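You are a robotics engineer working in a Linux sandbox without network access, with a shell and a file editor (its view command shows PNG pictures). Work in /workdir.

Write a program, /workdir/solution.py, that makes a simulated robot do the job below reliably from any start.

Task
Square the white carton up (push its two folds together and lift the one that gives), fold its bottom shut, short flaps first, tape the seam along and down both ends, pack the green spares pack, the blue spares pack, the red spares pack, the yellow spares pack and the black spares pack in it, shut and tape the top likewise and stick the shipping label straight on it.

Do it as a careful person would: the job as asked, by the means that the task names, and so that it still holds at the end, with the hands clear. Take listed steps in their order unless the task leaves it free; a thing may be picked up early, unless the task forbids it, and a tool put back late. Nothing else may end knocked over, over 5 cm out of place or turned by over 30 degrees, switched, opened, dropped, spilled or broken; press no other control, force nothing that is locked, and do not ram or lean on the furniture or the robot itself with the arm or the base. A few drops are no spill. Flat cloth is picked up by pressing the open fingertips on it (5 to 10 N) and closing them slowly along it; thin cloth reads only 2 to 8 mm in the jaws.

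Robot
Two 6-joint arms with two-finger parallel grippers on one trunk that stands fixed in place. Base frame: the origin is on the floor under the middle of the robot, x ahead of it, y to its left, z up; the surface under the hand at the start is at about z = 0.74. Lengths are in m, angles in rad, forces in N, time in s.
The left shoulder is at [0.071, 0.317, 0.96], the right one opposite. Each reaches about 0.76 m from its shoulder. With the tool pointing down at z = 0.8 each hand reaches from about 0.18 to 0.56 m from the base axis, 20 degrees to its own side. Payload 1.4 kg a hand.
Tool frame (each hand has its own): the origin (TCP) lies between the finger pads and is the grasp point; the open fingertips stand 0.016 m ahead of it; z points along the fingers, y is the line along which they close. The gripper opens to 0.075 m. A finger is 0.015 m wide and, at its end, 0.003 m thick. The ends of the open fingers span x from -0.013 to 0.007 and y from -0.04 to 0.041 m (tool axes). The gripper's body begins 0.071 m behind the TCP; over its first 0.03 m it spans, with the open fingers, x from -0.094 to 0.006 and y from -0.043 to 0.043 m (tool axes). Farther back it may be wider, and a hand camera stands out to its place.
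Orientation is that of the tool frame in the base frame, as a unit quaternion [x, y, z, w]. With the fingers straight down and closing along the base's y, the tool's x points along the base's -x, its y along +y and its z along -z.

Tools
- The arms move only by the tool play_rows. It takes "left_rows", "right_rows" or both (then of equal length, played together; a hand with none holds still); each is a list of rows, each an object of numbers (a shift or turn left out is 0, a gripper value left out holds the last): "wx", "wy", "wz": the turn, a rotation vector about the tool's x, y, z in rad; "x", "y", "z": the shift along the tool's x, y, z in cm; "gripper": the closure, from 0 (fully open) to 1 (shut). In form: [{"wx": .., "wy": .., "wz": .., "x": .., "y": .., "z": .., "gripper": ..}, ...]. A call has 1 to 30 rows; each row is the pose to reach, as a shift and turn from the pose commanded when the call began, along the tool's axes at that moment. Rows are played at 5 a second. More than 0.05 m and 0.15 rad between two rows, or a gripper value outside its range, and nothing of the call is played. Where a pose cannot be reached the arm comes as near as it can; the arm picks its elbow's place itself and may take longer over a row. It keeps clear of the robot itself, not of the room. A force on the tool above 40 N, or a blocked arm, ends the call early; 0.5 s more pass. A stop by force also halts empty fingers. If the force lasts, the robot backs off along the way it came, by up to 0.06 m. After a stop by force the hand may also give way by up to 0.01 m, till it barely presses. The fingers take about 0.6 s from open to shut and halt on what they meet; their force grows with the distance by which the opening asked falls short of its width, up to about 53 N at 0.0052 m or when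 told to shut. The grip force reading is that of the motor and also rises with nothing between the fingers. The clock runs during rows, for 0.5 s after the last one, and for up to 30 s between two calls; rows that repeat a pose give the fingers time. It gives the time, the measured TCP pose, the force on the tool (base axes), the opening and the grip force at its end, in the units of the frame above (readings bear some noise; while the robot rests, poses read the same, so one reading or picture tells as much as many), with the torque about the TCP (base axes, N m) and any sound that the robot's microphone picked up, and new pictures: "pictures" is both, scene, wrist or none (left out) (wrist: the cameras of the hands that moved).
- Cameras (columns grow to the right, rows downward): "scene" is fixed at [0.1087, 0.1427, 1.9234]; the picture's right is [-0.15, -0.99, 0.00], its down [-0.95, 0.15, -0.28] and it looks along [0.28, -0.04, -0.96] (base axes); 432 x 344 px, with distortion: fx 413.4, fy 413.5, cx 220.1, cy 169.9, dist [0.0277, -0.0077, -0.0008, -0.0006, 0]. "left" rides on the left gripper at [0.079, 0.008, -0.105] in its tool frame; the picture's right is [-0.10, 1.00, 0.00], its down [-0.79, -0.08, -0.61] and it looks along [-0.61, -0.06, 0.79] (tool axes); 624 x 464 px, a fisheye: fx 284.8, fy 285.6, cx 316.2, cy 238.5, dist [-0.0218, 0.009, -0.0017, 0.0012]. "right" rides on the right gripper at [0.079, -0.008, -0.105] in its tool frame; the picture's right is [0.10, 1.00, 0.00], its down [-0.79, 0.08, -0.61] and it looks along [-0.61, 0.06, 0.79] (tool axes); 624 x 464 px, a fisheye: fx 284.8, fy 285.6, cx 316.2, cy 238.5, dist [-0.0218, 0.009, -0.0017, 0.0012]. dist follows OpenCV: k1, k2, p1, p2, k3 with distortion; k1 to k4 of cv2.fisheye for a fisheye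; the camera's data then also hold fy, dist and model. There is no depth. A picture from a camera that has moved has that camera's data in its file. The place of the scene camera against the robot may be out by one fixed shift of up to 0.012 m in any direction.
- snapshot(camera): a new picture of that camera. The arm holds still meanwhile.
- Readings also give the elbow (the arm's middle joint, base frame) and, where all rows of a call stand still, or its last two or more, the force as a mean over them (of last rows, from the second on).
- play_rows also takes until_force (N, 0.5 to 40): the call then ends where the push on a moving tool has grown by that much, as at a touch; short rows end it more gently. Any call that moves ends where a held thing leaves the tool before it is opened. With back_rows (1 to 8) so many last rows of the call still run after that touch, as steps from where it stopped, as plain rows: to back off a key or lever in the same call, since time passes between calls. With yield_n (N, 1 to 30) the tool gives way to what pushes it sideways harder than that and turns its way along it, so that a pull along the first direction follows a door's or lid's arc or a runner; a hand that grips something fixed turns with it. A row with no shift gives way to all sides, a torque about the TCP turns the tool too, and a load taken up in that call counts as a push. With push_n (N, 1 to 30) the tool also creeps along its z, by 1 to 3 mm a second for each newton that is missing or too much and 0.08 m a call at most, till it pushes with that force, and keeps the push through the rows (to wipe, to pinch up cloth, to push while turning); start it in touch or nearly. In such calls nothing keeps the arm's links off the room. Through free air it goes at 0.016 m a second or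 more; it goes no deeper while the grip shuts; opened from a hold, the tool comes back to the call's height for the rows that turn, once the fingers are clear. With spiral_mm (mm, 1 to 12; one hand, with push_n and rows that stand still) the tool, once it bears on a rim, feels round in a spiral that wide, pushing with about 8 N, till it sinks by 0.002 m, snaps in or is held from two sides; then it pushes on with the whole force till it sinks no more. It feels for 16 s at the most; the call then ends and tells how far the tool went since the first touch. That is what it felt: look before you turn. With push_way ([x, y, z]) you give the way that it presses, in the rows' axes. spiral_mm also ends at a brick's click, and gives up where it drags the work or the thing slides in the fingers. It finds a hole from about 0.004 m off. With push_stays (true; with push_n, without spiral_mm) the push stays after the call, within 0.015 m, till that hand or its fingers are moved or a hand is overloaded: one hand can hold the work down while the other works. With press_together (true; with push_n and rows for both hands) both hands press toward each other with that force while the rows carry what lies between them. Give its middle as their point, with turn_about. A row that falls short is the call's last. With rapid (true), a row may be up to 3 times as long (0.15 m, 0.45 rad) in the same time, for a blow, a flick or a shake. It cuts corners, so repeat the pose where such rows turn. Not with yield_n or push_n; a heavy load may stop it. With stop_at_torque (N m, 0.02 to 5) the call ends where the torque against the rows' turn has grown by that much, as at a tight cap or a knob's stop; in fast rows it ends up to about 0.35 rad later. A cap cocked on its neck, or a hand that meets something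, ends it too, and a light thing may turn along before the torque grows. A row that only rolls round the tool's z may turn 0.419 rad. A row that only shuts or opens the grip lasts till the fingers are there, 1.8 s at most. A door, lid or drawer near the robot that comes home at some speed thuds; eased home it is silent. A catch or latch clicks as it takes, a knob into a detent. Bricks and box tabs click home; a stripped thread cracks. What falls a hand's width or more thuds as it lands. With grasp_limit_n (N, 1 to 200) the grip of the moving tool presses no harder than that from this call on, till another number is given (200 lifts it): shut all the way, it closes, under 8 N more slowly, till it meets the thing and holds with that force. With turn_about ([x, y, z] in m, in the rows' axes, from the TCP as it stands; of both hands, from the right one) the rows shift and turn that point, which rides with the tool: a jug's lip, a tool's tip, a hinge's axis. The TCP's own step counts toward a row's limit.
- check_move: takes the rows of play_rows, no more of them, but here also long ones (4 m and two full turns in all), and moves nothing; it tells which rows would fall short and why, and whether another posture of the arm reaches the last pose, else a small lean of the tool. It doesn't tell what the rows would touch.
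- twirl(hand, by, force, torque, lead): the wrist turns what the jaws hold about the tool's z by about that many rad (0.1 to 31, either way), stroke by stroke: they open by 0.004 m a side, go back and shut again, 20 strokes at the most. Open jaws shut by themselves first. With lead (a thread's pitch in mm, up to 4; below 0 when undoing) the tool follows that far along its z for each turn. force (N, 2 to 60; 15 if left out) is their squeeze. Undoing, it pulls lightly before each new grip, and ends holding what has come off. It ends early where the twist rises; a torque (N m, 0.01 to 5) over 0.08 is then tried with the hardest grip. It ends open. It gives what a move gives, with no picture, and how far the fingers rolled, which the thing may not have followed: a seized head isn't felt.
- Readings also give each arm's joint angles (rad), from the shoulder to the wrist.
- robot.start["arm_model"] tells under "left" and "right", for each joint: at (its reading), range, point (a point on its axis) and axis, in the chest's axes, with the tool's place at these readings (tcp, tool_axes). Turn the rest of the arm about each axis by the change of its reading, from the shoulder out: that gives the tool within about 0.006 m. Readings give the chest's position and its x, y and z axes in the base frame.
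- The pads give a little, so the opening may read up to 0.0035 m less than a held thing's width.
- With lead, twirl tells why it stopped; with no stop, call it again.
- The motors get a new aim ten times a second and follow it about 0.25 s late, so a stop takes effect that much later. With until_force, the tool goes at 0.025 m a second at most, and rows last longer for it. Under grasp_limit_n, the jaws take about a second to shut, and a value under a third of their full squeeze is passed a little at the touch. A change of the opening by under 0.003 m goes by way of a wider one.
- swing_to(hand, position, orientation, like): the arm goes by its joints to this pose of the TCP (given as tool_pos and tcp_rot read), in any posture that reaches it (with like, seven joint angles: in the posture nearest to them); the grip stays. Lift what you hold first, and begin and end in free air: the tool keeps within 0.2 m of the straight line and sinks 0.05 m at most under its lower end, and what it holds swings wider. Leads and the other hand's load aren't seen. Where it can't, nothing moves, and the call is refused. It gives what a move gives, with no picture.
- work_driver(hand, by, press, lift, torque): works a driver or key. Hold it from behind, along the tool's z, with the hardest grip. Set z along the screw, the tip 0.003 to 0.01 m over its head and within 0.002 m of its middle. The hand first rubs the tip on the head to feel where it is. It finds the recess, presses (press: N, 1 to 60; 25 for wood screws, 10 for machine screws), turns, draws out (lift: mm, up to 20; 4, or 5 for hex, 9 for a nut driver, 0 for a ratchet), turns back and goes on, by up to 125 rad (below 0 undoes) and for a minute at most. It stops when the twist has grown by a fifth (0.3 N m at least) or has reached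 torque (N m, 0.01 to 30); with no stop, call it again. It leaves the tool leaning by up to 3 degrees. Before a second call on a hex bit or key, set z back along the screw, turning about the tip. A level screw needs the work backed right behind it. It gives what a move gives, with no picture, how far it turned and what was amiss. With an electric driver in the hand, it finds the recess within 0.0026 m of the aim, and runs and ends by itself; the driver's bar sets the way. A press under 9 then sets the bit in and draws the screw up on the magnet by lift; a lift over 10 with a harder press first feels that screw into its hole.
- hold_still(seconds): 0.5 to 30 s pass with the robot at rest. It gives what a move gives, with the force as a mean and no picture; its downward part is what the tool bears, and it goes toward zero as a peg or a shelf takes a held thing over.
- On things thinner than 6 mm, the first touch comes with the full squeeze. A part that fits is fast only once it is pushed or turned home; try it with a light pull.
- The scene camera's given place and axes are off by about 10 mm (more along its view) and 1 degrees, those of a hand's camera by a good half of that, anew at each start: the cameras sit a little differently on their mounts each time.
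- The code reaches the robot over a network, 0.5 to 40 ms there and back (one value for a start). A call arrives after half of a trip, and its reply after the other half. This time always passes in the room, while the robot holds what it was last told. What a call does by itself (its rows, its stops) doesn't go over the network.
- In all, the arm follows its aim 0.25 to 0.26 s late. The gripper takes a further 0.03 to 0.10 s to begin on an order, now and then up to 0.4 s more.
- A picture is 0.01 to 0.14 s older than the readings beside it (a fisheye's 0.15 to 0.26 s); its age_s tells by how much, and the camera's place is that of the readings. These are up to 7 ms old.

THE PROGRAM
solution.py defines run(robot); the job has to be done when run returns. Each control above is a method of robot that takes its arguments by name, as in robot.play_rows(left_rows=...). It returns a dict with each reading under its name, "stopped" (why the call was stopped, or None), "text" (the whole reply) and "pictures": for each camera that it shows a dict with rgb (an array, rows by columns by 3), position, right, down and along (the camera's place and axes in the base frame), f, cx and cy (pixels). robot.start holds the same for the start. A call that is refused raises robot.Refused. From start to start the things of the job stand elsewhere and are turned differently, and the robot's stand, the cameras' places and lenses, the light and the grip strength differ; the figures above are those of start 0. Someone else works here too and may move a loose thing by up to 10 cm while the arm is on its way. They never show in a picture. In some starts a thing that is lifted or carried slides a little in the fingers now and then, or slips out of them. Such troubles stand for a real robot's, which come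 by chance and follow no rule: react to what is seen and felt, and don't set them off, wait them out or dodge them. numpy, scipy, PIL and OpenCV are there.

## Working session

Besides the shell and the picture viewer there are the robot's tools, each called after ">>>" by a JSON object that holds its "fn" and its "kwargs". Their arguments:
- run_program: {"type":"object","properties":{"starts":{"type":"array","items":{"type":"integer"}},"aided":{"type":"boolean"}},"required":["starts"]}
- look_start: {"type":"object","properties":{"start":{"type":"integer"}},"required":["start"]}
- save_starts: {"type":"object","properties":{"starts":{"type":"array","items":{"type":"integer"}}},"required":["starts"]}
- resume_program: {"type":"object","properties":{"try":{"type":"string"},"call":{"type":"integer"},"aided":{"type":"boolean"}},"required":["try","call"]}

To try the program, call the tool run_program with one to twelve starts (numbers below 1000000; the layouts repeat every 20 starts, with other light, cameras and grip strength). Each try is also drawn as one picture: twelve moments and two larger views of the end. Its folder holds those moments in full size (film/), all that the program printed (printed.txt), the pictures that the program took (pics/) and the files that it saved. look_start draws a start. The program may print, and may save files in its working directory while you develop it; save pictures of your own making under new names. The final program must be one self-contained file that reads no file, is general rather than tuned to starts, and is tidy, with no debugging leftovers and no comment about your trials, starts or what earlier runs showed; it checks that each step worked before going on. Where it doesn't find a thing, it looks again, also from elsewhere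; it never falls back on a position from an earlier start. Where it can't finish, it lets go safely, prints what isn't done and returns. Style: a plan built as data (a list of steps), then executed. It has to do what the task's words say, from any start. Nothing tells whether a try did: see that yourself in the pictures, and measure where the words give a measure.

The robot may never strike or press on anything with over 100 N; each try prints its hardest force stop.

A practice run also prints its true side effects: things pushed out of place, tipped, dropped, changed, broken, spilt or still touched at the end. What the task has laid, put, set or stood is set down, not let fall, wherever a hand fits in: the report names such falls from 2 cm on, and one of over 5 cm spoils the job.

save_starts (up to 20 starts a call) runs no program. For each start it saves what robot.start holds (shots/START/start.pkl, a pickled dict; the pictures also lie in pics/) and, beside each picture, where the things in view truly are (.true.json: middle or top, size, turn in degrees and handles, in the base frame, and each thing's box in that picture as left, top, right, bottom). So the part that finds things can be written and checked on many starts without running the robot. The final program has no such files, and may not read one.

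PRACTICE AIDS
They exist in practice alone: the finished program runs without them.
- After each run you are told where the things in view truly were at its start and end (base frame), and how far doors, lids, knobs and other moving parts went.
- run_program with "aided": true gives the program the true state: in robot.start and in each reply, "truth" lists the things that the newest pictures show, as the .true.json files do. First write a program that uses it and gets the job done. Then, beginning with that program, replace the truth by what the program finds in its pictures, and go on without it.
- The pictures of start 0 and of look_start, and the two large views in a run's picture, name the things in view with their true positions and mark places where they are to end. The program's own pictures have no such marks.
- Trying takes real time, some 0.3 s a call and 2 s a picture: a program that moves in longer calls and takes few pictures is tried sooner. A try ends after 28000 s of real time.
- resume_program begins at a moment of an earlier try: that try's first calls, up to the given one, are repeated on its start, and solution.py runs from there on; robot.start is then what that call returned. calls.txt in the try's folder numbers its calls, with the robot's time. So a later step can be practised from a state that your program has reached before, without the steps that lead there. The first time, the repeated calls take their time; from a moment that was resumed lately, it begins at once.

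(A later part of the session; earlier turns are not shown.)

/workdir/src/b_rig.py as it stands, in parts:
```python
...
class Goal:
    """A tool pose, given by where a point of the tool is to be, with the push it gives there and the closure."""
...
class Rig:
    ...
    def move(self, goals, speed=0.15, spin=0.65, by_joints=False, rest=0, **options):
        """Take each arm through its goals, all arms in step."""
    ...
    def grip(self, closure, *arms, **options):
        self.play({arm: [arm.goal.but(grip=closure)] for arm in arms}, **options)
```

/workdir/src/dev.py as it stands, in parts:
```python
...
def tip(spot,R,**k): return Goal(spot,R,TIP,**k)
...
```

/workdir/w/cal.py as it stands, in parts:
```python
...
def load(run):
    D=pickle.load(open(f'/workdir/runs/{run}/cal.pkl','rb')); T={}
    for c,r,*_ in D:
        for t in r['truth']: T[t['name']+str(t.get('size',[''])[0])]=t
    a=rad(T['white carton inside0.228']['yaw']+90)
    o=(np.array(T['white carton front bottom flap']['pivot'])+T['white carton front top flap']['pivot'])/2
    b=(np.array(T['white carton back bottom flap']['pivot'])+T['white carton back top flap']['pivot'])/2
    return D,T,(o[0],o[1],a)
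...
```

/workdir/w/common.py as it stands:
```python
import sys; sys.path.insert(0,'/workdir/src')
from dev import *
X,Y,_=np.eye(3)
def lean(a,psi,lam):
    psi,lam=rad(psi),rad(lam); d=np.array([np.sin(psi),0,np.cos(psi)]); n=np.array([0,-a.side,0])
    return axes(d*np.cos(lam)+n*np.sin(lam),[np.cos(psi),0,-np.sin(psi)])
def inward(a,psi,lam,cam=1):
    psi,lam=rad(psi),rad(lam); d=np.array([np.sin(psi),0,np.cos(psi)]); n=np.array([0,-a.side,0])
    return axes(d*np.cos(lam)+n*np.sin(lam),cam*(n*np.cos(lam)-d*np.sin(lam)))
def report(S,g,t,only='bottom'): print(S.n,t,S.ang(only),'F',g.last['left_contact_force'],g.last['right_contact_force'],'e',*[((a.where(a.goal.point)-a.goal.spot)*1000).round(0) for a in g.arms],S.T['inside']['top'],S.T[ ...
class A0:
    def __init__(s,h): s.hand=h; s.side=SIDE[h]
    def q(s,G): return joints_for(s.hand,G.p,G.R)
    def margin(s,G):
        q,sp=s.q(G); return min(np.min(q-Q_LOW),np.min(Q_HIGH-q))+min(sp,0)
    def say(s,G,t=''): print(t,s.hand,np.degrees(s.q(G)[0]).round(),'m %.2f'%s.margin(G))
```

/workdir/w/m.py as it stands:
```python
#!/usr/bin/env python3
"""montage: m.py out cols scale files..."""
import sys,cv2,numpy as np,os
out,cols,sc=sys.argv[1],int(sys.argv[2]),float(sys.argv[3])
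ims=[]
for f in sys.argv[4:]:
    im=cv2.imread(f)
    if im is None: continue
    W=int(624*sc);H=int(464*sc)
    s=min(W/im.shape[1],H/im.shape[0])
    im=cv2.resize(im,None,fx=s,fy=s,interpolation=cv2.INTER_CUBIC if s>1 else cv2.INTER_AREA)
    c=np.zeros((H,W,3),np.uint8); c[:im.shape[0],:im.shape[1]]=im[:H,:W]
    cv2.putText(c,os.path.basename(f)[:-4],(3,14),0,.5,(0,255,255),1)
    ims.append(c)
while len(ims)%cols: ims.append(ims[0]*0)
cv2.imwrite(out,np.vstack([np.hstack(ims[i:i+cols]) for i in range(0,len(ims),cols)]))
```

>>> {"fn": "resume_program", "kwargs": {"try": "026_start0", "call": 80, "aided": true}}

```text
start 0: the program ran to its end; ended at 147 s after 32 calls; force stops 0; side effects: ship carton left bottom is still touched; ship carton back bottom is still touched; picture: runs/030_start0/film.png
truly, at the start (base frame, m): white carton middle [0.366, 0.153, 0.742], turned -73.0 degrees; spares pack middle [0.649, 0.178, 0.76], turned 89.0 degrees; white carton inside top [0.323, 0.14, 0.828], turned -73.0 degrees; spares pack middle [0.455, 0.547, 0.756], turned 20.0 degrees; spares pack middle [0.442, 0.365, 0.753], turned -110.0 degrees; spares pack middle [0.551, 0.447, 0.755], turned -124.0 degrees; spares pack middle [0.594, 0.312, 0.752], turned -43.0 degrees; shipping label middle [0.622, -0.415, 0.815], turned -126.0 degrees; white carton back bottom flap middle [0.324, -0.037, 0.752], turned to 0.0 degrees (shut 90.0, open 0.0); white carton back wall middle [0.414, -0.01, 0.752], turned to 178.0 degrees (shut 90.0, open 0.0); white carton front bottom flap middle [0.276, 0.126, 0.742], turned to 0.0 degrees (shut 90.0, open 0.0); white carton left bottom flap middle [0.269, 0.161, 0.749], turned to 0.0 degrees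 (shut 90.0, open 0.0); white carton back top flap middle [0.504, 0.017, 0.752], turned to 0.0 degrees (shut 90.0, open 0.0); white carton left wall middle [0.356, 0.187, 0.749], turned to 2.0 degrees (shut 90.0, open 0.0); white carton front top flap middle [0.456, 0.18, 0.742], turned to 0.0 degrees (shut 90.0, open 0.0); red tape gun middle [0.463, -0.256, 0.769], turned 2.0 degrees
truly, at the end (base frame, m): white carton middle [0.378, -0.05, 0.876], turned -106.0 degrees; spares pack middle [0.649, 0.178, 0.76], turned 89.0 degrees; white carton inside top [0.461, -0.073, 0.921], turned -106.0 degrees; spares pack middle [0.455, 0.547, 0.756], turned 20.0 degrees; spares pack middle [0.442, 0.365, 0.753], turned -110.0 degrees; spares pack middle [0.551, 0.447, 0.755], turned -124.0 degrees; spares pack middle [0.594, 0.312, 0.752], turned -43.0 degrees; shipping label middle [0.622, -0.415, 0.815], turned -126.0 degrees; white carton right bottom flap middle [0.441, -0.153, 0.924], turned to 88.9 degrees (shut 90.0, open 0.0); white carton left bottom flap middle [0.48, 0.0, 0.926], turned to 85.8 degrees (shut 90.0, open 0.0); white carton left wall middle [0.493, 0.041, 0.876], turned to 87.8 degrees (shut 90.0, open 0.0); white carton back bottom flap middle [0.511, -0.094, 0.954], turned to 51.0 degrees (shut 90.0, open 0.0); white carton right wall middle [0.428, -0.194, 0.876], turned to 87.8 degrees (shut 90.0, open 0.0); white carton front bottom flap middle [0.379, -0.05, 0.97], turned to 1.3 degrees (shut 90.0, open 0.0); white carton back wall middle [0.543, -0.103, 0.876], turned to 92.2 degrees (shut 90.0, open 0.0); white carton right top flap middle [0.428, -0.194, 0.787], turned to 0.0 degrees (shut 90.0, open 0.0)
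truly, parts that move: white carton back bottom flap turns from 90 (shut) to 0 (open) degrees: 0 at the start, -0.2 to 62.9 on the way, 51 at the end; white carton back wall turns from 90 (shut) to 0 (open) degrees: 178 at the start, 87.7 to 178 on the way, 92.2 at the end; white carton front bottom flap turns from 90 (shut) to 0 (open) degrees: 0 at the start, -16.2 to 9.2 on the way, 1.3 at the end; white carton left bottom flap turns from 90 (shut) to 0 (open) degrees: 0 at the start, 0 to 116.4 on the way, 85.8 at the end; white carton back top flap turns from 90 (shut) to 0 (open) degrees: 0 at the start, -0.8 to 1.2 on the way, 1 at the end; white carton left wall turns from 90 (shut) to 0 (open) degrees: 2 at the start, 2 to 92.3 on the way, 87.8 at the end; white carton front top flap turns from 90 (shut) to 0 (open) degrees: 0 at the start, 0 to 5.6 on the way, 5.6 at the end; white carton right bottom flap turns from 90 (shut) to 0 (open) degrees: 80.8 at the start, 80.8 to 101.6 on the way, 88.9 at the end
87 ready  bbf=0 bw=90 fbf=-0 lbf=116 lw=90 rbf=101 rw=90 F [-0.6, 0.4, 5.0] [5.6, -0.5, 1.0] e [-2.  1.  2.] [ 0. -0. -2.] [0.441, 0.001, 0.921] -90.0
88 pinched  bbf=-0 bw=90 fbf=-0 lbf=116 lw=90 rbf=101 rw=90 F [-1.2, 0.1, 4.7] [3.6, 1.0, 0.0] e [-2.  0.  2.] [-0. -0. -2.] [0.441, 0.001, 0.921] -90.0
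89 15  bbf=7 bw=88 fbf=-6 lbf=116 lw=92 rbf=101 rw=92 F [3.3, 0.2, 6.3] [6.4, -0.9, 3.9] e [-3. -1.  2.] [ 2. -3. -1.] [0.443, -0.005, 0.921] -94.0
90 30  bbf=16 bw=88 fbf=-15 lbf=115 lw=92 rbf=102 rw=92 F [6.1, 3.9, 7.9] [5.8, -5.9, 11.0] e [-4. -1.  2.] [ 6. -6.  1.] [0.449, -0.006, 0.921] -98.0
91 45  bbf=17 bw=88 fbf=-16 lbf=114 lw=92 rbf=102 rw=92 F [14.7, 10.6, 14.6] [12.6, -8.4, 14.0] e [-8. -1.  1.] [11. -7. 10.] [0.445, -0.008, 0.921] -100.0
94 round  bbf=39 bw=92 fbf=-2 lbf=84 lw=88 rbf=89 rw=88 F [3.8, -1.6, 0.4] [-0.7, 1.5, 2.7] e [-2.  2. -0.] [1. 1. 8.] [0.443, 0.013, 0.927] -92.0
95 65  bbf=60 bw=92 fbf=-2 lbf=87 lw=88 rbf=89 rw=88 F [3.2, -3.0, 1.6] [1.0, -1.4, 3.3] e [1. 1. 0.] [-1.  1. -0.] [0.441, 0.01, 0.922] -93.0
98 0  bbf=61 bw=92 fbf=-1 lbf=87 lw=88 rbf=89 rw=88 F [-5.4, 0.4, -1.1] [0.0, 0.5, 2.7] e [-1.  1.  0.] [1. 1. 0.] [0.443, 0.01, 0.922] -93.0
99 20  bbf=62 bw=92 fbf=4 lbf=87 lw=88 rbf=89 rw=88 F [-6.8, 1.0, -1.0] [1.3, -0.6, 2.4] e [-5.  1.  2.] [ 4. -1. -1.] [0.449, 0.009, 0.922] -95.0
100 40  bbf=62 bw=92 fbf=8 lbf=87 lw=88 rbf=89 rw=88 F [-7.9, 0.8, -0.5] [1.0, -0.4, 2.1] e [-14.   1.   3.] [ 5. -2. -1.] [0.453, 0.008, 0.922] -96.0
101 55  bbf=63 bw=92 fbf=9 lbf=87 lw=88 rbf=89 rw=88 F [-8.3, 1.1, 2.9] [1.3, -0.9, 2.0] e [-20.   2.   5.] [ 8. -3. -1.] [0.457, 0.006, 0.922] -97.0
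105 out  bbf=51 bw=92 fbf=1 lbf=86 lw=88 rbf=89 rw=88 F [-4.6, 0.8, -0.7] [-2.6, 1.1, 2.0] e [-0. -0.  2.] [1. 0. 4.] [0.461, -0.073, 0.921] -106.0
106 0.02  bbf=51 bw=92 fbf=1 lbf=86 lw=88 rbf=89 rw=88 F [-0.1, 0.3, 1.4] [-2.5, 0.4, 2.7] e [-1. -1.  2.] [1. 0. 4.] [0.461, -0.073, 0.921] -106.0
107 0.01  bbf=51 bw=92 fbf=1 lbf=86 lw=88 rbf=89 rw=88 F [-2.5, 0.5, -0.3] [-3.5, 0.7, 3.3] e [-3. -0.  1.] [1. 0. 4.] [0.461, -0.073, 0.921] -106.0
108 0  bbf=51 bw=92 fbf=1 lbf=86 lw=88 rbf=89 rw=88 F [-0.5, 0.1, 2.2] [-2.0, 1.2, 2.6] e [-3. -1.  1.] [1. 0. 4.] [0.461, -0.073, 0.921] -106.0
109 -0.005  bbf=51 bw=92 fbf=1 lbf=86 lw=88 rbf=89 rw=88 F [0.2, -0.6, 4.8] [-2.0, 1.3, 2.4] e [-2. -1.  1.] [1. 0. 4.] [0.461, -0.073, 0.921] -106.0
real 44
```

```bash
cd /workdir; python3 w/m.py w/a.png 4 .75 runs/030_start0/pics/*.png
```

```text
(no output)
```

View /workdir/w/a.png

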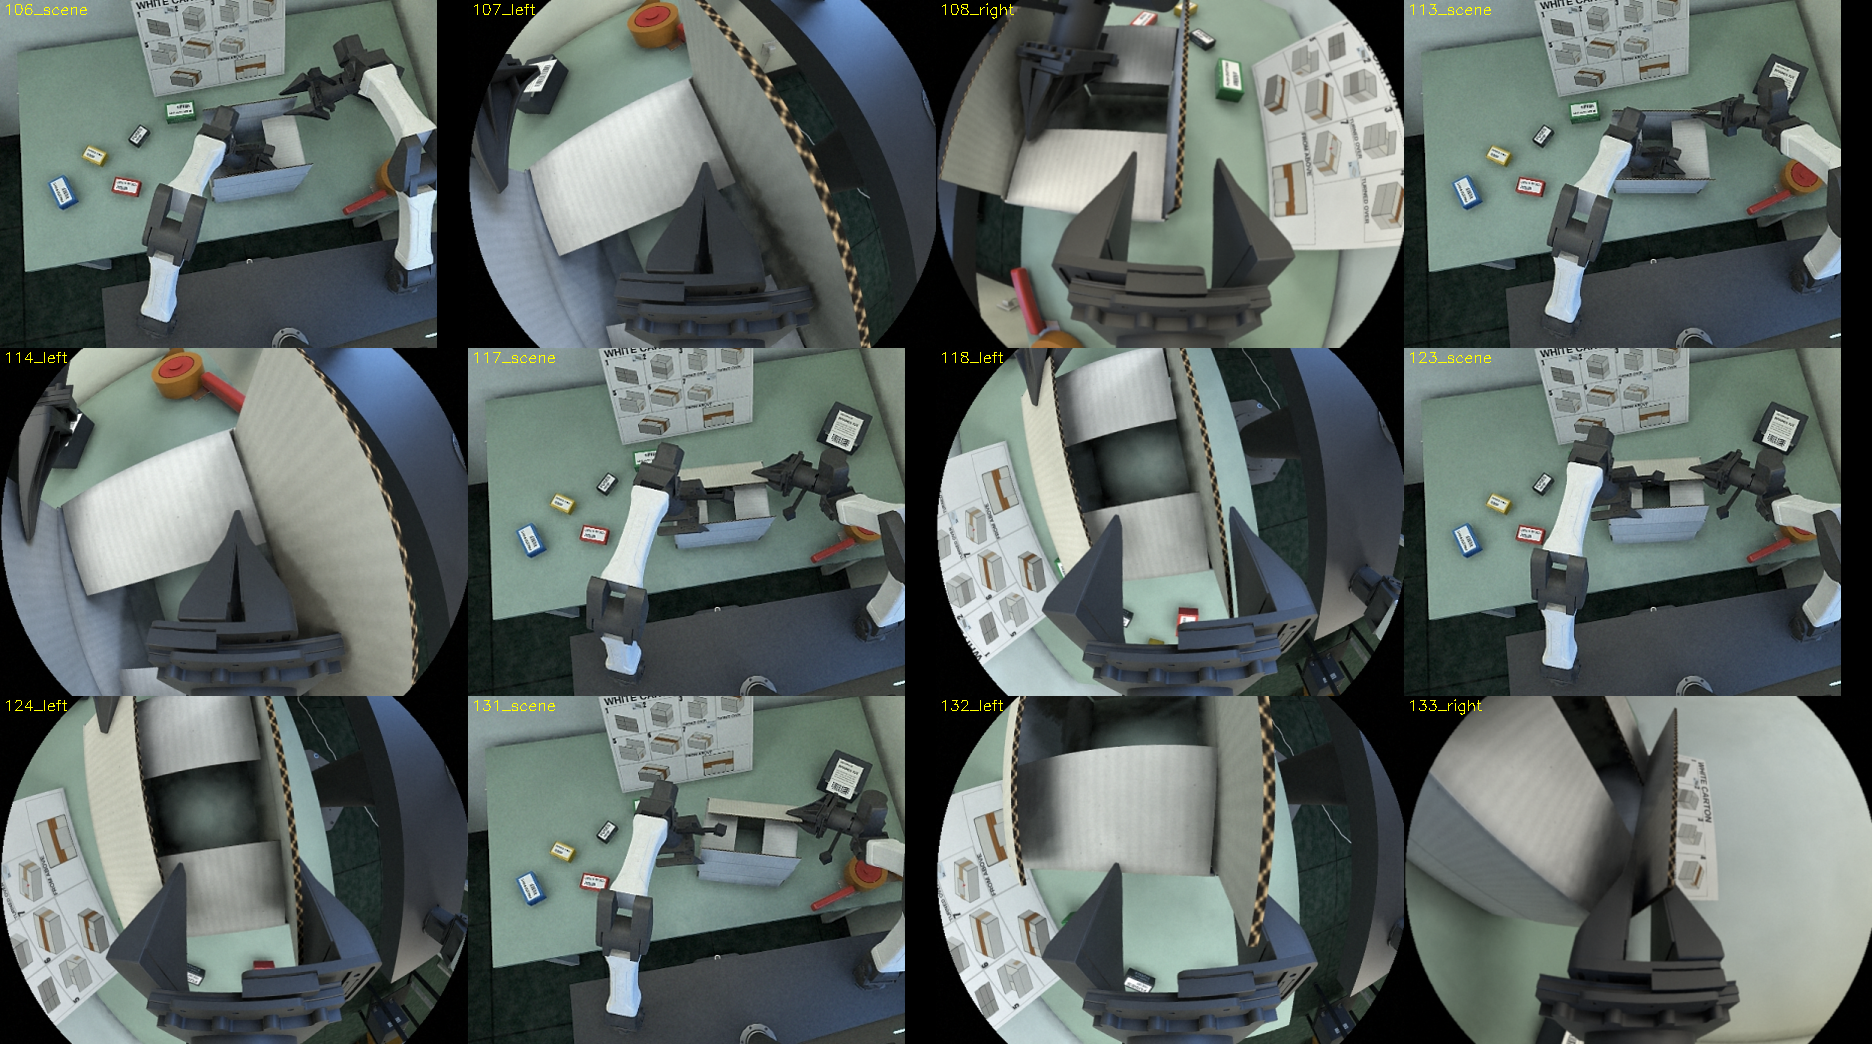

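```bash
cd /workdir; cat > solution.py <<'E'
import sys; sys.path.insert(0,'/workdir/w')
from common import *
@session
def run(S,g):
    L,R=g.arms; c=np.array([.441,.001,.876]); rep=lambda t:report(S,g,t)
    def far(al): return c+[.087,-.098,.0505]+(-X*np.sin(rad(al))+UP*np.cos(rad(al)))*.06
    def pinch(al,out=0,**k): return Goal(far(al)-Y*out,inward(R,180-al,45,1),**k)
    g.move({a:a.goal.but(Y*a.side*.12+UP*.05) for a in g.arms})
    hold=tip(c+[-.04,0,.047-.022],lean(L,165,0))
    g.move({L:hold.but([0,.1,.12],R=lean(L,150,20),grip=0),R:pinch(0,.09,grip=.3)},by_joints=True)
    g.move({L:[hold.but(UP*.06),hold],R:pinch(0)},speed=.08); g.snap('scene','right'); rep('ready')
    g.grip(1,R); rep('pinched')
    for al in [20,40,55]:
        g.move({R:pinch(al)},speed=.05); rep(al)
    g.snap('scene')
    def press(al,psi,w,f=0,lam=45):
        n=X*np.cos(rad(al))+UP*np.sin(rad(al)); u=-X*np.sin(rad(al))+UP*np.cos(rad(al)); Rr=inward(R,psi,lam,1)
        return Goal(far(al)-u*.015+n*.002,Rr,[-.008,np.sign(Rr[0,1])*w/2,.014],-n*f,grip=1-w/.075)
    for k in [(55,135,.02),(60,155,.035),(70,170,.045,0,35)]:
        g.move({R:press(*k)},speed=.05); rep(k)
    g.move({L:hold.but(UP*.09)},speed=.1); rep('up')
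    g.move({R:[press(90,175,.045,0,30)]},speed=.05); rep(90)
    g.move({R:[press(90,175,0,8,30)]},speed=.05); rep(90); g.snap('scene','right')
    def near(x,z,f=0,**k): return tip(c+[x,.05,.0505+.002+z],rz(rad(-10))@inward(L,180,20,1),push=-UP*f,**k)
    g.move({L:[near(-.06,.105,grip=0),near(-.06,.06)]},speed=.1); rep('round')
    for al in [0,20,40,55]:
        g.move({L:near(-.087+.0375+.06*np.sin(rad(al)),.06*np.cos(rad(al)))},speed=.05); rep(al)
    g.snap('scene','left')
    for z,f in[(.02,0),(.01,0),(0,0),(0,6),(0,12)]:
        g.move({L:near(0,z,f)},speed=.05); rep(z)
    g.move({R:R.goal.but([0,-.1,.06],push=[0,0,0])},speed=.08); rep('out')
    g.snap('scene','left','right')
E
```

```text
(no output)
```

>>> {"fn": "resume_program", "kwargs": {"try": "026_start0", "call": 80, "aided": true}}

```text
start 0: the program ran to its end; ended at 140 s after 19 calls; force stops 0; side effects: ship carton back bottom is still touched; picture: runs/031_start0/film.png
truly, at the start (base frame, m): white carton middle [0.366, 0.153, 0.742], turned -73.0 degrees; spares pack middle [0.649, 0.178, 0.76], turned 89.0 degrees; white carton inside top [0.323, 0.14, 0.828], turned -73.0 degrees; spares pack middle [0.455, 0.547, 0.756], turned 20.0 degrees; spares pack middle [0.442, 0.365, 0.753], turned -110.0 degrees; spares pack middle [0.551, 0.447, 0.755], turned -124.0 degrees; spares pack middle [0.594, 0.312, 0.752], turned -43.0 degrees; shipping label middle [0.622, -0.415, 0.815], turned -126.0 degrees; white carton back bottom flap middle [0.324, -0.037, 0.752], turned to 0.0 degrees (shut 90.0, open 0.0); white carton back wall middle [0.414, -0.01, 0.752], turned to 178.0 degrees (shut 90.0, open 0.0); white carton front bottom flap middle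 [0.276, 0.126, 0.742], turned to 0.0 degrees (shut 90.0, open 0.0); white carton left bottom flap middle [0.269, 0.161, 0.749], turned to 0.0 degrees (shut 90.0, open 0.0); white carton back top flap middle [0.504, 0.017, 0.752], turned to 0.0 degrees (shut 90.0, open 0.0); white carton left wall middle [0.356, 0.187, 0.749], turned to 2.0 degrees (shut 90.0, open 0.0); white carton front top flap middle [0.456, 0.18, 0.742], turned to 0.0 degrees (shut 90.0, open 0.0); red tape gun middle [0.463, -0.256, 0.769], turned 2.0 degrees
truly, at the end (base frame, m): white carton middle [0.312, -0.004, 0.894], turned -90.0 degrees; spares pack middle [0.649, 0.178, 0.76], turned 89.0 degrees; white carton inside top [0.403, -0.005, 0.929], turned -90.0 degrees; spares pack middle [0.455, 0.547, 0.756], turned 20.0 degrees; spares pack middle [0.442, 0.365, 0.753], turned -110.0 degrees; spares pack middle [0.551, 0.447, 0.755], turned -124.0 degrees; spares pack middle [0.594, 0.312, 0.752], turned -43.0 degrees; shipping label middle [0.622, -0.415, 0.815], turned -126.0 degrees; white carton front bottom flap middle [0.322, -0.004, 0.987], turned to 0.1 degrees (shut 90.0, open 0.0); white carton right bottom flap middle [0.403, -0.084, 0.938], turned to 80.8 degrees (shut 90.0, open 0.0); white carton back bottom flap middle [0.485, -0.004, 0.969], turned to 12.6 degrees (shut 90.0, open 0.0); white carton left bottom flap middle [0.405, 0.075, 0.937], turned to 82.9 degrees (shut 90.0, open 0.0); white carton right wall middle [0.398, -0.126, 0.885], turned to 90.3 degrees (shut 90.0, open 0.0); white carton back wall middle [0.485, -0.005, 0.876], turned to 89.7 degrees (shut 90.0, open 0.0); white carton left wall middle [0.4, 0.117, 0.885], turned to 90.3 degrees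 (shut 90.0, open 0.0); white carton back top flap middle [0.476, -0.004, 0.783], turned to -0.9 degrees (shut 90.0, open 0.0)
truly, parts that move: white carton back bottom flap turns from 90 (shut) to 0 (open) degrees: 0 at the start, 0 to 52.8 on the way, 12.6 at the end; white carton back wall turns from 90 (shut) to 0 (open) degrees: 178 at the start, 89.4 to 178 on the way, 89.7 at the end; white carton front bottom flap turns from 90 (shut) to 0 (open) degrees: 0 at the start, 0 to 0.1 on the way, 0.1 at the end; white carton left bottom flap turns from 90 (shut) to 0 (open) degrees: 0 at the start, 0 to 109.8 on the way, 82.9 at the end; white carton back top flap turns from 90 (shut) to 0 (open) degrees: 0 at the start, -1.6 to 0 on the way, -0.9 at the end; white carton left wall turns from 90 (shut) to 0 (open) degrees: 2 at the start, 2 to 90.6 on the way, 90.3 at the end; white carton front top flap turns from 90 (shut) to 0 (open) degrees: 0 at the start, 0 to 1.8 on the way, 0.8 at the end; white carton right bottom flap turns from 90 (shut) to 0 (open) degrees: 80.8 at the start, 80.8 to 96.6 on the way, 80.8 at the end
86 ready  bbf=0 bw=90 fbf=0 lbf=109 lw=90 rbf=97 rw=90 F [3.5, -3.0, 3.3] [5.6, -0.2, 1.3] e [-5.  5.  0.] [-1. -1. -2.] [0.441, 0.001, 0.921] -90.0
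87 pinched  bbf=0 bw=90 fbf=0 lbf=109 lw=90 rbf=96 rw=90 F [2.4, -1.4, 1.6] [5.6, 1.3, 2.5] e [-3.  4.  0.] [ 0. -1. -0.] [0.442, 0.0, 0.921] -90.0
88 20  bbf=17 bw=90 fbf=0 lbf=109 lw=90 rbf=96 rw=90 F [1.7, -1.0, 2.3] [3.7, -3.0, 3.3] e [-5.  4.  0.] [-2. -1.  0.] [0.44, -0.001, 0.921] -91.0
89 40  bbf=37 bw=90 fbf=0 lbf=110 lw=90 rbf=95 rw=90 F [2.7, -1.7, 2.1] [1.4, -0.8, 2.9] e [-4.  4.  0.] [-0. -1.  0.] [0.442, -0.001, 0.921] -91.0
90 55  bbf=53 bw=90 fbf=0 lbf=110 lw=90 rbf=95 rw=90 F [1.3, -2.7, 1.3] [-1.3, -0.9, 4.7] e [-3.  3.  0.] [-0. -1. -0.] [0.442, -0.002, 0.921] -91.0
92 (55, 135, 0.02)  bbf=40 bw=90 fbf=0 lbf=109 lw=90 rbf=94 rw=90 F [1.6, -1.2, 1.8] [1.6, 0.8, -0.1] e [-3.  3.  0.] [ 8. -1. 10.] [0.441, -0.003, 0.921] -91.0
93 (60, 155, 0.035)  bbf=31 bw=90 fbf=0 lbf=109 lw=90 rbf=94 rw=90 F [-0.2, -1.4, 1.3] [0.3, -0.6, 3.7] e [-3.  3.  0.] [12.  2. 12.] [0.441, -0.003, 0.921] -92.0
94 (70, 170, 0.045, 0, 35)  bbf=33 bw=90 fbf=0 lbf=109 lw=90 rbf=94 rw=90 F [1.2, -1.7, 1.4] [-0.1, 0.2, 3.2] e [-4.  3.  0.] [15.  6. 15.] [0.44, -0.003, 0.921] -92.0
95 up  bbf=24 bw=89 fbf=0 lbf=86 lw=91 rbf=83 rw=91 F [-4.6, 4.4, -2.4] [-1.0, 0.5, 1.7] e [ 4. -3.  1.] [5. 2. 5.] [0.423, -0.004, 0.921] -95.0
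96 90  bbf=24 bw=89 fbf=0 lbf=85 lw=91 rbf=82 rw=91 F [-5.0, 4.9, -2.9] [-2.9, -0.4, 0.2] e [-0.  0.  1.] [7. 3. 7.] [0.417, -0.002, 0.921] -96.0
97 90  bbf=13 bw=90 fbf=0 lbf=83 lw=90 rbf=81 rw=90 F [-3.7, 4.1, -3.0] [-3.6, -2.6, 6.6] e [-0.  0.  1.] [ 3.  2. -0.] [0.403, -0.005, 0.929] -90.0
['run:57', 'run:25', 'move:134', 'w:54', 'play:139', 'order:77'] Trouble('the left hand does not reach [0.398 0.009 0.998]')
real 19
```

```bash
cd /workdir; cat > w/t.py <<'E'
import pickle,sys,numpy as np
log=pickle.load(open('/workdir/runs/031_start0/log.pkl','rb'))
for n,name,kw,r in log:
    if n in(90,92,93,94): 
        print(n,name,{k:[{a:round(b,3) for a,b in x.items()} for x in v[-2:]] for k,v in kw.items()},len(kw['right_rows'])); print(r['text'][:1500])
E
python3 w/t.py | cut -c1-400 | grep -v '^left\|chest'; python3 w/m.py w/a.png 4 .75 runs/031_start0/pics/*.png runs/031_start0/film/0[5-9]*
```

```text
90 play_rows {'right_rows': [{'x': 0.13, 'y': -1.025, 'z': -0.207, 'wx': -0.125, 'wy': 0.003, 'wz': -0.121}, {'x': 0.065, 'y': -1.716, 'z': -0.185, 'wx': -0.184, 'wy': 0.004, 'wz': -0.178}]} 3
clock: 133.1
right_tool_pos: [0.4685, -0.0945, 0.9822]
right_tcp_rot: [0.453, 0.686, 0.565, 0.076]
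right_contact_force: [-1.3, -0.9, 4.7]
right_torque: [-0.29, 0.43, -0.11]
right_gripper_width: 0.0028
right_finger_force: 52.7
right_joint angles: [0.171, 0.218, 0.0, 2.295, -0.49, 0.939, 1.742]
right_elbow: [0.136, -0.2871, 1.218]
right joints allow a turn about the tool's z of: [0.349, -3.84]
92 play_rows {'right_rows': [{'x': 0.119, 'y': 0.016, 'z': -0.327, 'wx': 0.067, 'wy': 0.014, 'wz': 0.079, 'gripper': 0.733}, {'x': -0.039, 'y': -0.245, 'z': -0.468, 'wx': 0.129, 'wy': 0.012, 'wz': 0.14, 'gripper': 0.733}]} 2
clock: 134.0
right_tool_pos: [0.4726, -0.0981, 0.9872]
right_tcp_rot: [0.48, 0.688, 0.542, 0.044]
right_contact_force: [1.6, 0.8, -0.1]
right_torque: [-0.1, -0.03, 0.04]
right_gripper_width: 0.02
right_finger_force: 1.2
right_joint angles: [0.157, 0.208, 0.0, 2.218, -0.314, 0.92, 1.752]
right_elbow: [0.133, -0.288, 1.2181]
right joints allow a turn about the tool's z of: [0.175, -3.84]
93 play_rows {'right_rows': [{'x': -0.126, 'y': -0.57, 'z': 0.136, 'wx': 0.17, 'wy': -0.007, 'wz': 0.169, 'gripper': 0.533}, {'x': -0.147, 'y': -0.754, 'z': 0.16, 'wx': 0.252, 'wy': -0.01, 'wz': 0.251, 'gripper': 0.533}]} 3
clock: 135.2
right_tool_pos: [0.473, -0.0953, 0.9845]
right_tcp_rot: [0.556, 0.689, 0.459, -0.076]
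right_contact_force: [0.3, -0.6, 3.7]
right_torque: [-0.07, -0.13, -0.02]
right_gripper_width: 0.0354
right_finger_force: 1.9
right_joint angles: [0.15, 0.262, 0.0, 1.991, 0.155, 0.867, 1.789]
right_elbow: [0.1481, -0.2872, 1.2151]
right joints allow a turn about the tool's z of: [0.175, -2.094]
94 play_rows {'right_rows': [{'x': -0.162, 'y': -0.336, 'z': 0.39, 'wx': 0.128, 'wy': -0.135, 'wz': 0.11, 'gripper': 0.4}, {'x': -0.145, 'y': -0.513, 'z': 0.555, 'wx': 0.193, 'wy': -0.194, 'wz': 0.166, 'gripper': 0.4}]} 3
clock: 136.3
right_tool_pos: [0.4727, -0.0878, 0.9824]
right_tcp_rot: [0.633, 0.686, 0.342, -0.111]
right_contact_force: [-0.1, 0.2, 3.2]
right_torque: [0.05, -0.11, 0.04]
right_gripper_width: 0.0457
right_finger_force: 1.7
right_joint angles: [0.201, 0.319, 0.0, 1.754, 0.578, 1.0, 1.838]
right_elbow: [0.161, -0.2789, 1.2111]
right joints allow a turn about the tool's z of: [0.175, -2.094]
```

View /workdir/w/a.png

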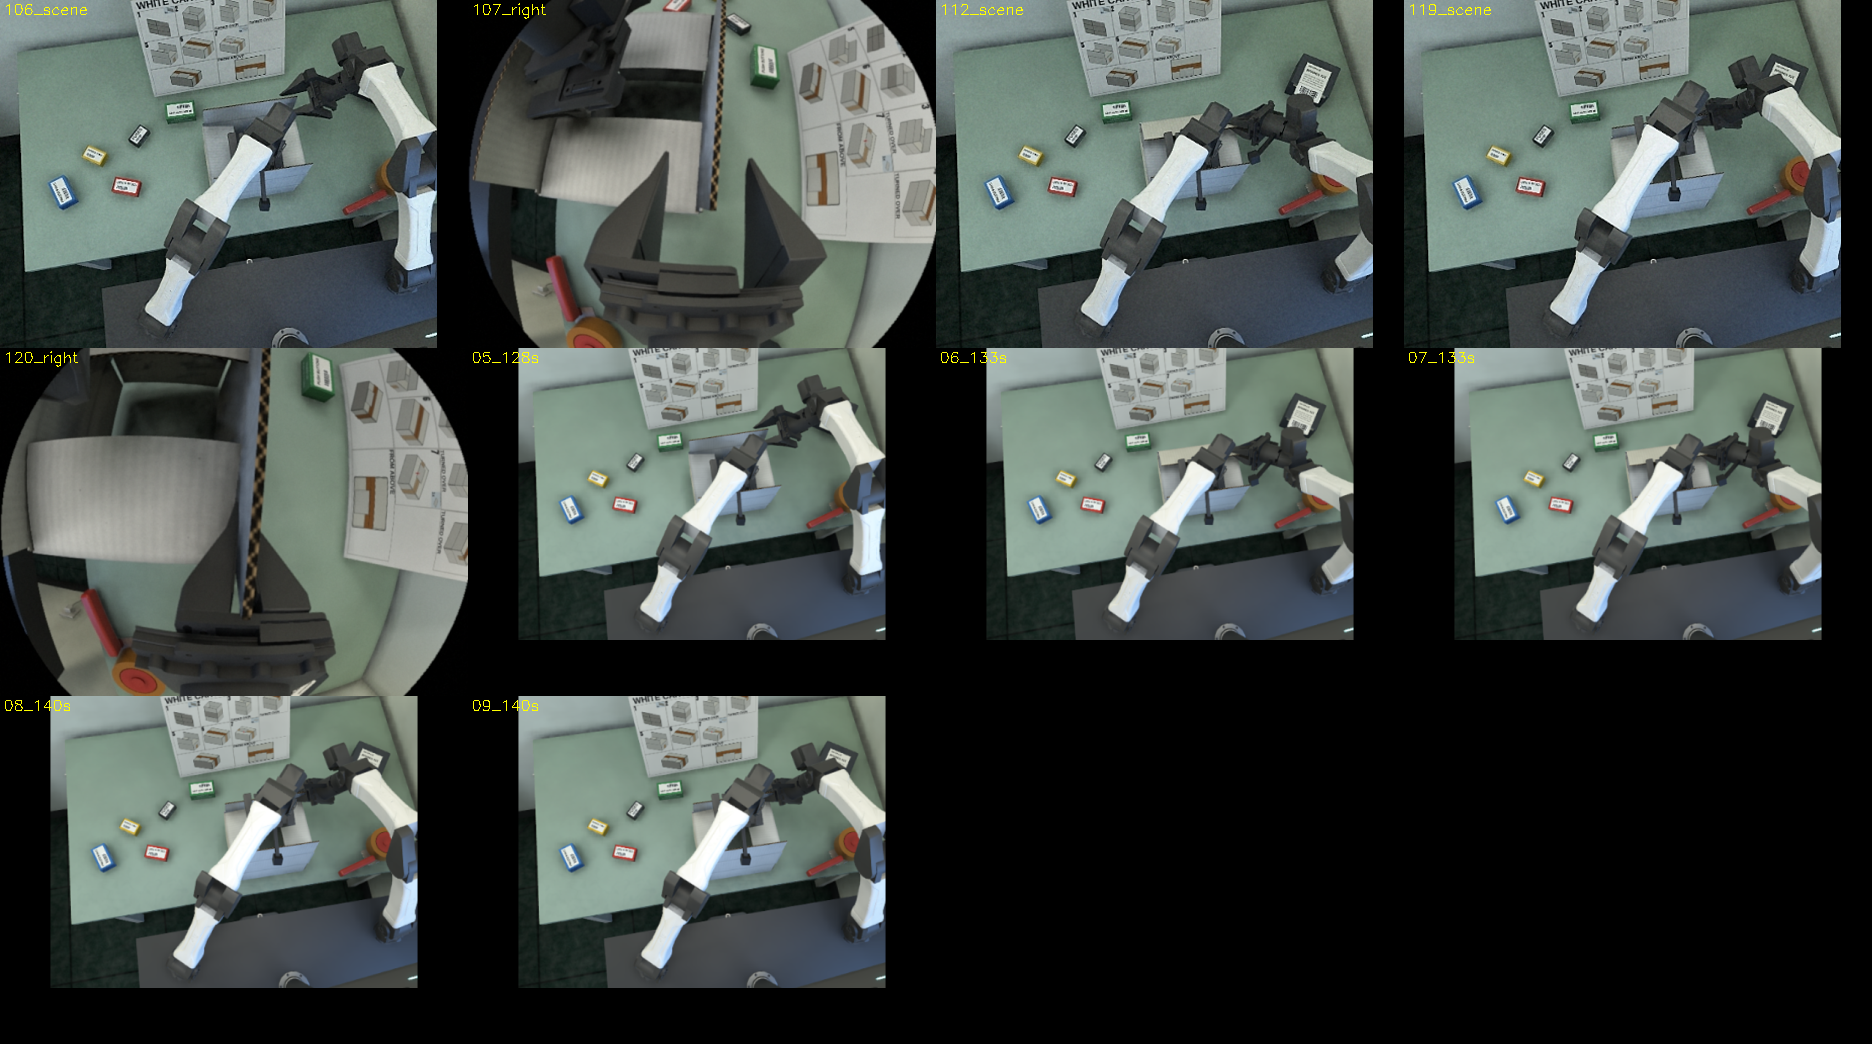

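```bash
cd /workdir; cat > solution.py <<'E'
import sys; sys.path.insert(0,'/workdir/w')
from common import *
@session
def run(S,g):
    L,R=g.arms; c=np.array([.441,.001,.876]); rep=lambda t:report(S,g,t)
    def far(al): return c+[.087,-.098,.0505]+(-X*np.sin(rad(al))+UP*np.cos(rad(al)))*.06
    hold=tip(c+[-.04,0,.047-.022],lean(L,165,0))
    def near(x,z,f=0,**k): return tip(c+[x,.06,.0505+.002+z],rz(rad(-10))@inward(L,175,25,1),push=-UP*f,**k)
    g.move({L:[hold.but(UP*.06),hold.but([0,.03,.125],R=lean(L,150,10))]},speed=.1); rep('up')
    g.move({L:near(-.06,.1)},by_joints=True)
    def press(al,psi,w,f=0,lam=45):
        n=X*np.cos(rad(al))+UP*np.sin(rad(al)); u=-X*np.sin(rad(al))+UP*np.cos(rad(al)); Rr=inward(R,psi,lam,1)
        return Goal(far(al)-u*.015+n*.002,Rr,[-.008,np.sign(Rr[0,1])*w/2,.014],-n*f,grip=1-w/.075)
    for k in [(55,135,.02),(60,155,.035),(70,170,.045,0,35)]:
        g.move({R:press(*k)},speed=.05); rep(k)
    g.move({R:[press(90,175,.045,0,30)]},speed=.05); rep(90)
    g.move({R:[press(90,175,.02,2,30),press(90,175,0,8,30)]},speed=.05); rep(90); g.snap('scene','right')
    g.move({L:[near(-.06,.06)]},speed=.1); rep('round')
    for al in [0,20,40,55]:
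        g.move({L:near(-.087+.0375+.06*np.sin(rad(al)),.06*np.cos(rad(al)))},speed=.05); rep(al)
    g.snap('scene','left')
    for z,f in[(.02,0),(.01,0),(.005,0),(.005,6),(.005,12)]:
        g.move({L:near(0,z,f)},speed=.05); rep(z)
    g.move({R:R.goal.but([0,-.1,.06],push=[0,0,0])},speed=.08); rep('out')
    g.snap('scene','left','right')
E
```

```text
(no output)
```

>>> {"fn": "resume_program", "kwargs": {"try": "031_start0", "call": 90, "aided": true}}

```text
start 0: the program ran to its end; ended at 155 s after 25 calls; force stops 0; side effects: ship carton back bottom is still touched; picture: runs/032_start0/film.png
truly, at the start (base frame, m): white carton middle [0.366, 0.153, 0.742], turned -73.0 degrees; spares pack middle [0.649, 0.178, 0.76], turned 89.0 degrees; white carton inside top [0.323, 0.14, 0.828], turned -73.0 degrees; spares pack middle [0.455, 0.547, 0.756], turned 20.0 degrees; spares pack middle [0.442, 0.365, 0.753], turned -110.0 degrees; spares pack middle [0.551, 0.447, 0.755], turned -124.0 degrees; spares pack middle [0.594, 0.312, 0.752], turned -43.0 degrees; shipping label middle [0.622, -0.415, 0.815], turned -126.0 degrees; white carton back bottom flap middle [0.324, -0.037, 0.752], turned to 0.0 degrees (shut 90.0, open 0.0); white carton back wall middle [0.414, -0.01, 0.752], turned to 178.0 degrees (shut 90.0, open 0.0); white carton front bottom flap middle [0.276, 0.126, 0.742], turned to 0.0 degrees (shut 90.0, open 0.0); white carton left bottom flap middle [0.269, 0.161, 0.749], turned to 0.0 degrees (shut 90.0, open 0.0); white carton back top flap middle [0.504, 0.017, 0.752], turned to 0.0 degrees (shut 90.0, open 0.0); white carton left wall middle [0.356, 0.187, 0.749], turned to 2.0 degrees (shut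 90.0, open 0.0); white carton front top flap middle [0.456, 0.18, 0.742], turned to 0.0 degrees (shut 90.0, open 0.0); red tape gun middle [0.463, -0.256, 0.769], turned 2.0 degrees
truly, at the end (base frame, m): white carton middle [0.32, -0.104, 0.91], turned -91.0 degrees; spares pack middle [0.649, 0.178, 0.76], turned 89.0 degrees; white carton inside top [0.402, -0.102, 0.962], turned -91.0 degrees; spares pack middle [0.455, 0.547, 0.756], turned 20.0 degrees; spares pack middle [0.442, 0.365, 0.753], turned -110.0 degrees; spares pack middle [0.551, 0.447, 0.755], turned -124.0 degrees; spares pack middle [0.594, 0.312, 0.752], turned -43.0 degrees; shipping label middle [0.622, -0.415, 0.815], turned -126.0 degrees; white carton left wall middle [0.408, 0.014, 0.911], turned to 87.9 degrees (shut 90.0, open 0.0); white carton right bottom flap middle [0.402, -0.184, 0.977], turned to 80.3 degrees (shut 90.0, open 0.0); white carton back bottom flap middle [0.483, -0.106, 1.019], turned to 1.3 degrees (shut 90.0, open 0.0); white carton right wall middle [0.405, -0.23, 0.925], turned to 87.9 degrees (shut 90.0, open 0.0); white carton back wall middle [0.492, -0.112, 0.926], turned to 92.1 degrees (shut 90.0, open 0.0); white carton left bottom flap middle [0.401, -0.026, 0.965], turned to 82.9 degrees (shut 90.0, open 0.0); white carton left top flap middle [0.416, 0.008, 0.822], turned to -0.0 degrees (shut 90.0, open 0.0); white carton back top flap middle [0.5, -0.117, 0.833], turned to 1.4 degrees (shut 90.0, open 0.0)
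truly, parts that move: white carton back bottom flap turns from 90 (shut) to 0 (open) degrees: 0 at the start, 0 to 53.7 on the way, 1.3 at the end; white carton back wall turns from 90 (shut) to 0 (open) degrees: 178 at the start, 89 to 178 on the way, 92.1 at the end; white carton front bottom flap turns from 90 (shut) to 0 (open) degrees: 0 at the start, -1.4 to 0.1 on the way, -1.2 at the end; white carton left bottom flap turns from 90 (shut) to 0 (open) degrees: 0 at the start, 0 to 115.9 on the way, 82.9 at the end; white carton back top flap turns from 90 (shut) to 0 (open) degrees: 0 at the start, -1.2 to 1.4 on the way, 1.4 at the end; white carton left wall turns from 90 (shut) to 0 (open) degrees: 2 at the start, 2 to 91 on the way, 87.9 at the end; white carton front top flap turns from 90 (shut) to 0 (open) degrees: 0 at the start, 0 to 1.8 on the way, -0 at the end; white carton right bottom flap turns from 90 (shut) to 0 (open) degrees: 80.8 at the start, 80.3 to 96.6 on the way, 80.3 at the end
[-3.  3. -2.] [ 0. -1. -1.] [0.444, -0.004, 0.921] -91.0
93 (55, 135, 0.02)  bbf=37 bw=89 fbf=-1 lbf=87 lw=91 rbf=85 rw=91 F [2.9, -1.5, 0.6] [2.0, 1.4, -0.1] e [ 0.  1. -2.] [ 6.  1. 11.] [0.434, -0.003, 0.921] -92.0
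94 (60, 155, 0.035)  bbf=29 bw=89 fbf=-1 lbf=86 lw=91 rbf=83 rw=91 F [3.9, -1.0, 2.3] [-3.0, 0.3, 1.5] e [ 0.  1. -2.] [7. 0. 7.] [0.43, -0.003, 0.921] -93.0
95 (70, 170, 0.045, 0, 35)  bbf=29 bw=89 fbf=-1 lbf=86 lw=91 rbf=83 rw=91 F [3.6, -1.4, 1.3] [-2.2, -0.2, 1.2] e [ 0.  1. -2.] [7. 3. 8.] [0.426, -0.003, 0.921] -93.0
96 90  bbf=29 bw=89 fbf=-1 lbf=86 lw=91 rbf=83 rw=91 F [3.8, -0.6, 2.0] [-3.9, -1.1, -0.1] e [ 0.  1. -2.] [7. 3. 7.] [0.417, 0.0, 0.921] -96.0
97 90  bbf=11 bw=89 fbf=-1 lbf=83 lw=91 rbf=81 rw=91 F [2.7, 0.4, 0.9] [-2.6, -1.3, 7.7] e [ 0.  1. -2.] [ 3.  0. -1.] [0.402, -0.006, 0.927] -90.0
100 round  bbf=11 bw=89 fbf=-1 lbf=83 lw=91 rbf=81 rw=91 F [3.9, -0.8, 0.7] [-2.9, -1.1, 7.4] e [-3.  1. -1.] [ 2.  0. -1.] [0.402, -0.006, 0.927] -90.0
101 0  bbf=11 bw=89 fbf=-1 lbf=83 lw=91 rbf=81 rw=91 F [-4.1, 1.2, -2.0] [-3.3, -2.1, 7.6] e [ 2. -0.  0.] [ 2.  0. -1.] [0.402, -0.006, 0.927] -90.0
102 20  bbf=11 bw=89 fbf=-1 lbf=83 lw=91 rbf=81 rw=91 F [-4.0, 0.5, -1.3] [-2.1, -0.3, 8.3] e [ 2. -0.  1.] [ 2.  0. -1.] [0.402, -0.006, 0.927] -90.0
103 40  bbf=11 bw=90 fbf=-1 lbf=83 lw=90 rbf=81 rw=90 F [-6.4, 1.8, -0.8] [-0.9, 0.8, 6.7] e [-1.  1.  1.] [ 5. -0. -1.] [0.408, -0.002, 0.928] -92.0
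104 55  bbf=12 bw=90 fbf=-1 lbf=83 lw=90 rbf=81 rw=90 F [-6.2, 2.7, -1.3] [-0.5, 0.8, 7.6] e [-6.  1.  1.] [ 6. -0. -2.] [0.411, 0.001, 0.928] -92.0
107 0.02  bbf=15 bw=90 fbf=-1 lbf=83 lw=90 rbf=81 rw=90 F [1.1, 2.4, 11.0] [1.8, -0.1, 5.3] e [ 2. -3.  8.] [12. -1. -2.] [0.418, 0.0, 0.932] -93.0
108 0.01  bbf=16 bw=90 fbf=-1 lbf=84 lw=90 rbf=81 rw=90 F [-1.7, 4.5, 14.7] [3.4, -0.4, 3.4] e [10. -5. 13.] [15. -2. -3.] [0.424, -0.001, 0.933] -95.0
109 0.005  bbf=17 bw=90 fbf=-1 lbf=88 lw=90 rbf=81 rw=90 F [-1.8, 4.8, 15.3] [2.4, -1.2, 3.0] e [12. -5. 15.] [16. -3. -4.] [0.426, -0.001, 0.932] -95.0
110 0.005  bbf=17 bw=90 fbf=-1 lbf=95 lw=90 rbf=81 rw=90 F [-2.9, 4.0, 14.5] [3.1, -0.4, 2.5] e [14. -2.  8.] [17. -3. -4.] [0.428, 0.0, 0.933] -96.0
111 0.005  bbf=13 bw=90 fbf=-1 lbf=116 lw=90 rbf=81 rw=90 F [0.2, -1.6, 4.1] [0.7, -0.1, 9.0] e [ -3.   9. -15.] [ 9. -2. -3.] [0.416, 0.001, 0.928] -94.0
112 out  bbf=1 bw=92 lbf=83 lw=88 rbf=80 rw=88 F [0.0, -1.3, 0.5] [-4.3, 0.8, -2.2] e [ -4.  18. -22.] [ 3. -4. -3.] [0.403, -0.102, 0.962] -91.0
real 24
```

```bash
cd /workdir; grep -A16 ' ready' runs/026_start0/printed.txt
```

```text
62 ready  bbf=0 bw=90 fbf=0 lbf=-0 lw=90 rbf=0 rw=90 F [3.9, 0.0, 1.1] [3.2, -0.1, 1.0] e [-4. -4. -1.] [-5. -0. -1.]
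63 15  bbf=0 bw=90 fbf=0 lbf=13 lw=90 rbf=14 rw=90 F [-4.2, 2.7, 0.8] [-3.6, -4.5, 1.0] e [1. 0. 0.] [ 1. -0. -0.]
64 30  bbf=0 bw=90 fbf=0 lbf=26 lw=90 rbf=26 rw=90 F [-3.1, 4.7, -0.4] [-3.1, -4.5, 1.0] e [2. 1. 1.] [ 2. -2.  0.]
65 45  bbf=0 bw=90 fbf=0 lbf=40 lw=90 rbf=40 rw=90 F [-3.0, 4.1, 1.5] [-2.4, -4.4, 1.1] e [2. 1. 1.] [ 2. -2.  1.]
66 60  bbf=0 bw=90 fbf=0 lbf=55 lw=90 rbf=55 rw=90 F [-3.2, 3.1, 1.8] [-3.5, -4.2, 3.0] e [4. 1. 1.] [ 4. -2.  1.]
67 75  bbf=0 bw=90 fbf=0 lbf=73 lw=90 rbf=73 rw=90 F [-2.8, 3.9, 2.5] [-2.9, -3.2, 2.4] e [3. 0. 1.] [ 3. -1. -0.]
68 90  bbf=0 bw=90 fbf=0 lbf=93 lw=90 rbf=89 rw=90 F [-0.4, 1.1, 5.2] [-1.9, -2.5, 4.9] e [ 0.  1. -1.] [ 1. -1. -0.]
69 105  bbf=0 bw=90 fbf=0 lbf=107 lw=90 rbf=104 rw=90 F [0.8, -0.7, 4.8] [-0.7, 0.5, 5.0] e [ 1. -3.  0.] [-0.  1.  1.]
70 120  bbf=0 bw=90 fbf=0 lbf=120 lw=90 rbf=119 rw=90 F [0.0, -0.9, 4.0] [0.1, 0.3, 4.3] e [ 0. -4.  1.] [-2.  1.  1.]
71 132  bbf=0 bw=90 fbf=0 lbf=136 lw=90 rbf=132 rw=90 F [2.1, -4.2, 2.1] [-0.7, 2.7, 3.6] e [-0. -2. -2.] [-0.  1.  1.]
75 115  bbf=0 bw=90 fbf=0 lbf=118 lw=90 rbf=115 rw=90 F [0.8, -0.5, -0.7] [0.8, 0.8, -0.2] e [ 3. -4.  0.] [2. 3. 2.]
76 100  bbf=0 bw=90 fbf=0 lbf=103 lw=90 rbf=101 rw=90 F [1.7, -1.6, -0.1] [0.6, 0.3, -1.6] e [ 2. -2.  1.] [2. 1. 1.]
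77 85  bbf=0 bw=90 fbf=0 lbf=88 lw=90 rbf=86 rw=90 F [-1.4, -0.4, -2.4] [0.0, -0.2, -2.4] e [ 2. -2.  0.] [1. 1. 1.]
78 70  bbf=0 bw=90 fbf=0 lbf=83 lw=90 rbf=81 rw=90 F [-0.1, -0.6, -2.1] [0.3, 0.1, -1.3] e [ 2. -0.  1.] [ 2. -1. -1.]
79 55  bbf=0 bw=90 fbf=0 lbf=83 lw=90 rbf=81 rw=90 F [3.6, -0.7, 1.2] [4.0, 1.9, 0.2] e [-2.  1. -1.] [-2. -1. -3.]
80 40  bbf=0 bw=90 fbf=0 lbf=83 lw=90 rbf=81 rw=90 F [4.3, -1.6, 1.1] [4.3, 1.3, 1.1] e [-1.  2. -1.] [-3. -1. -3.]
real 44
```

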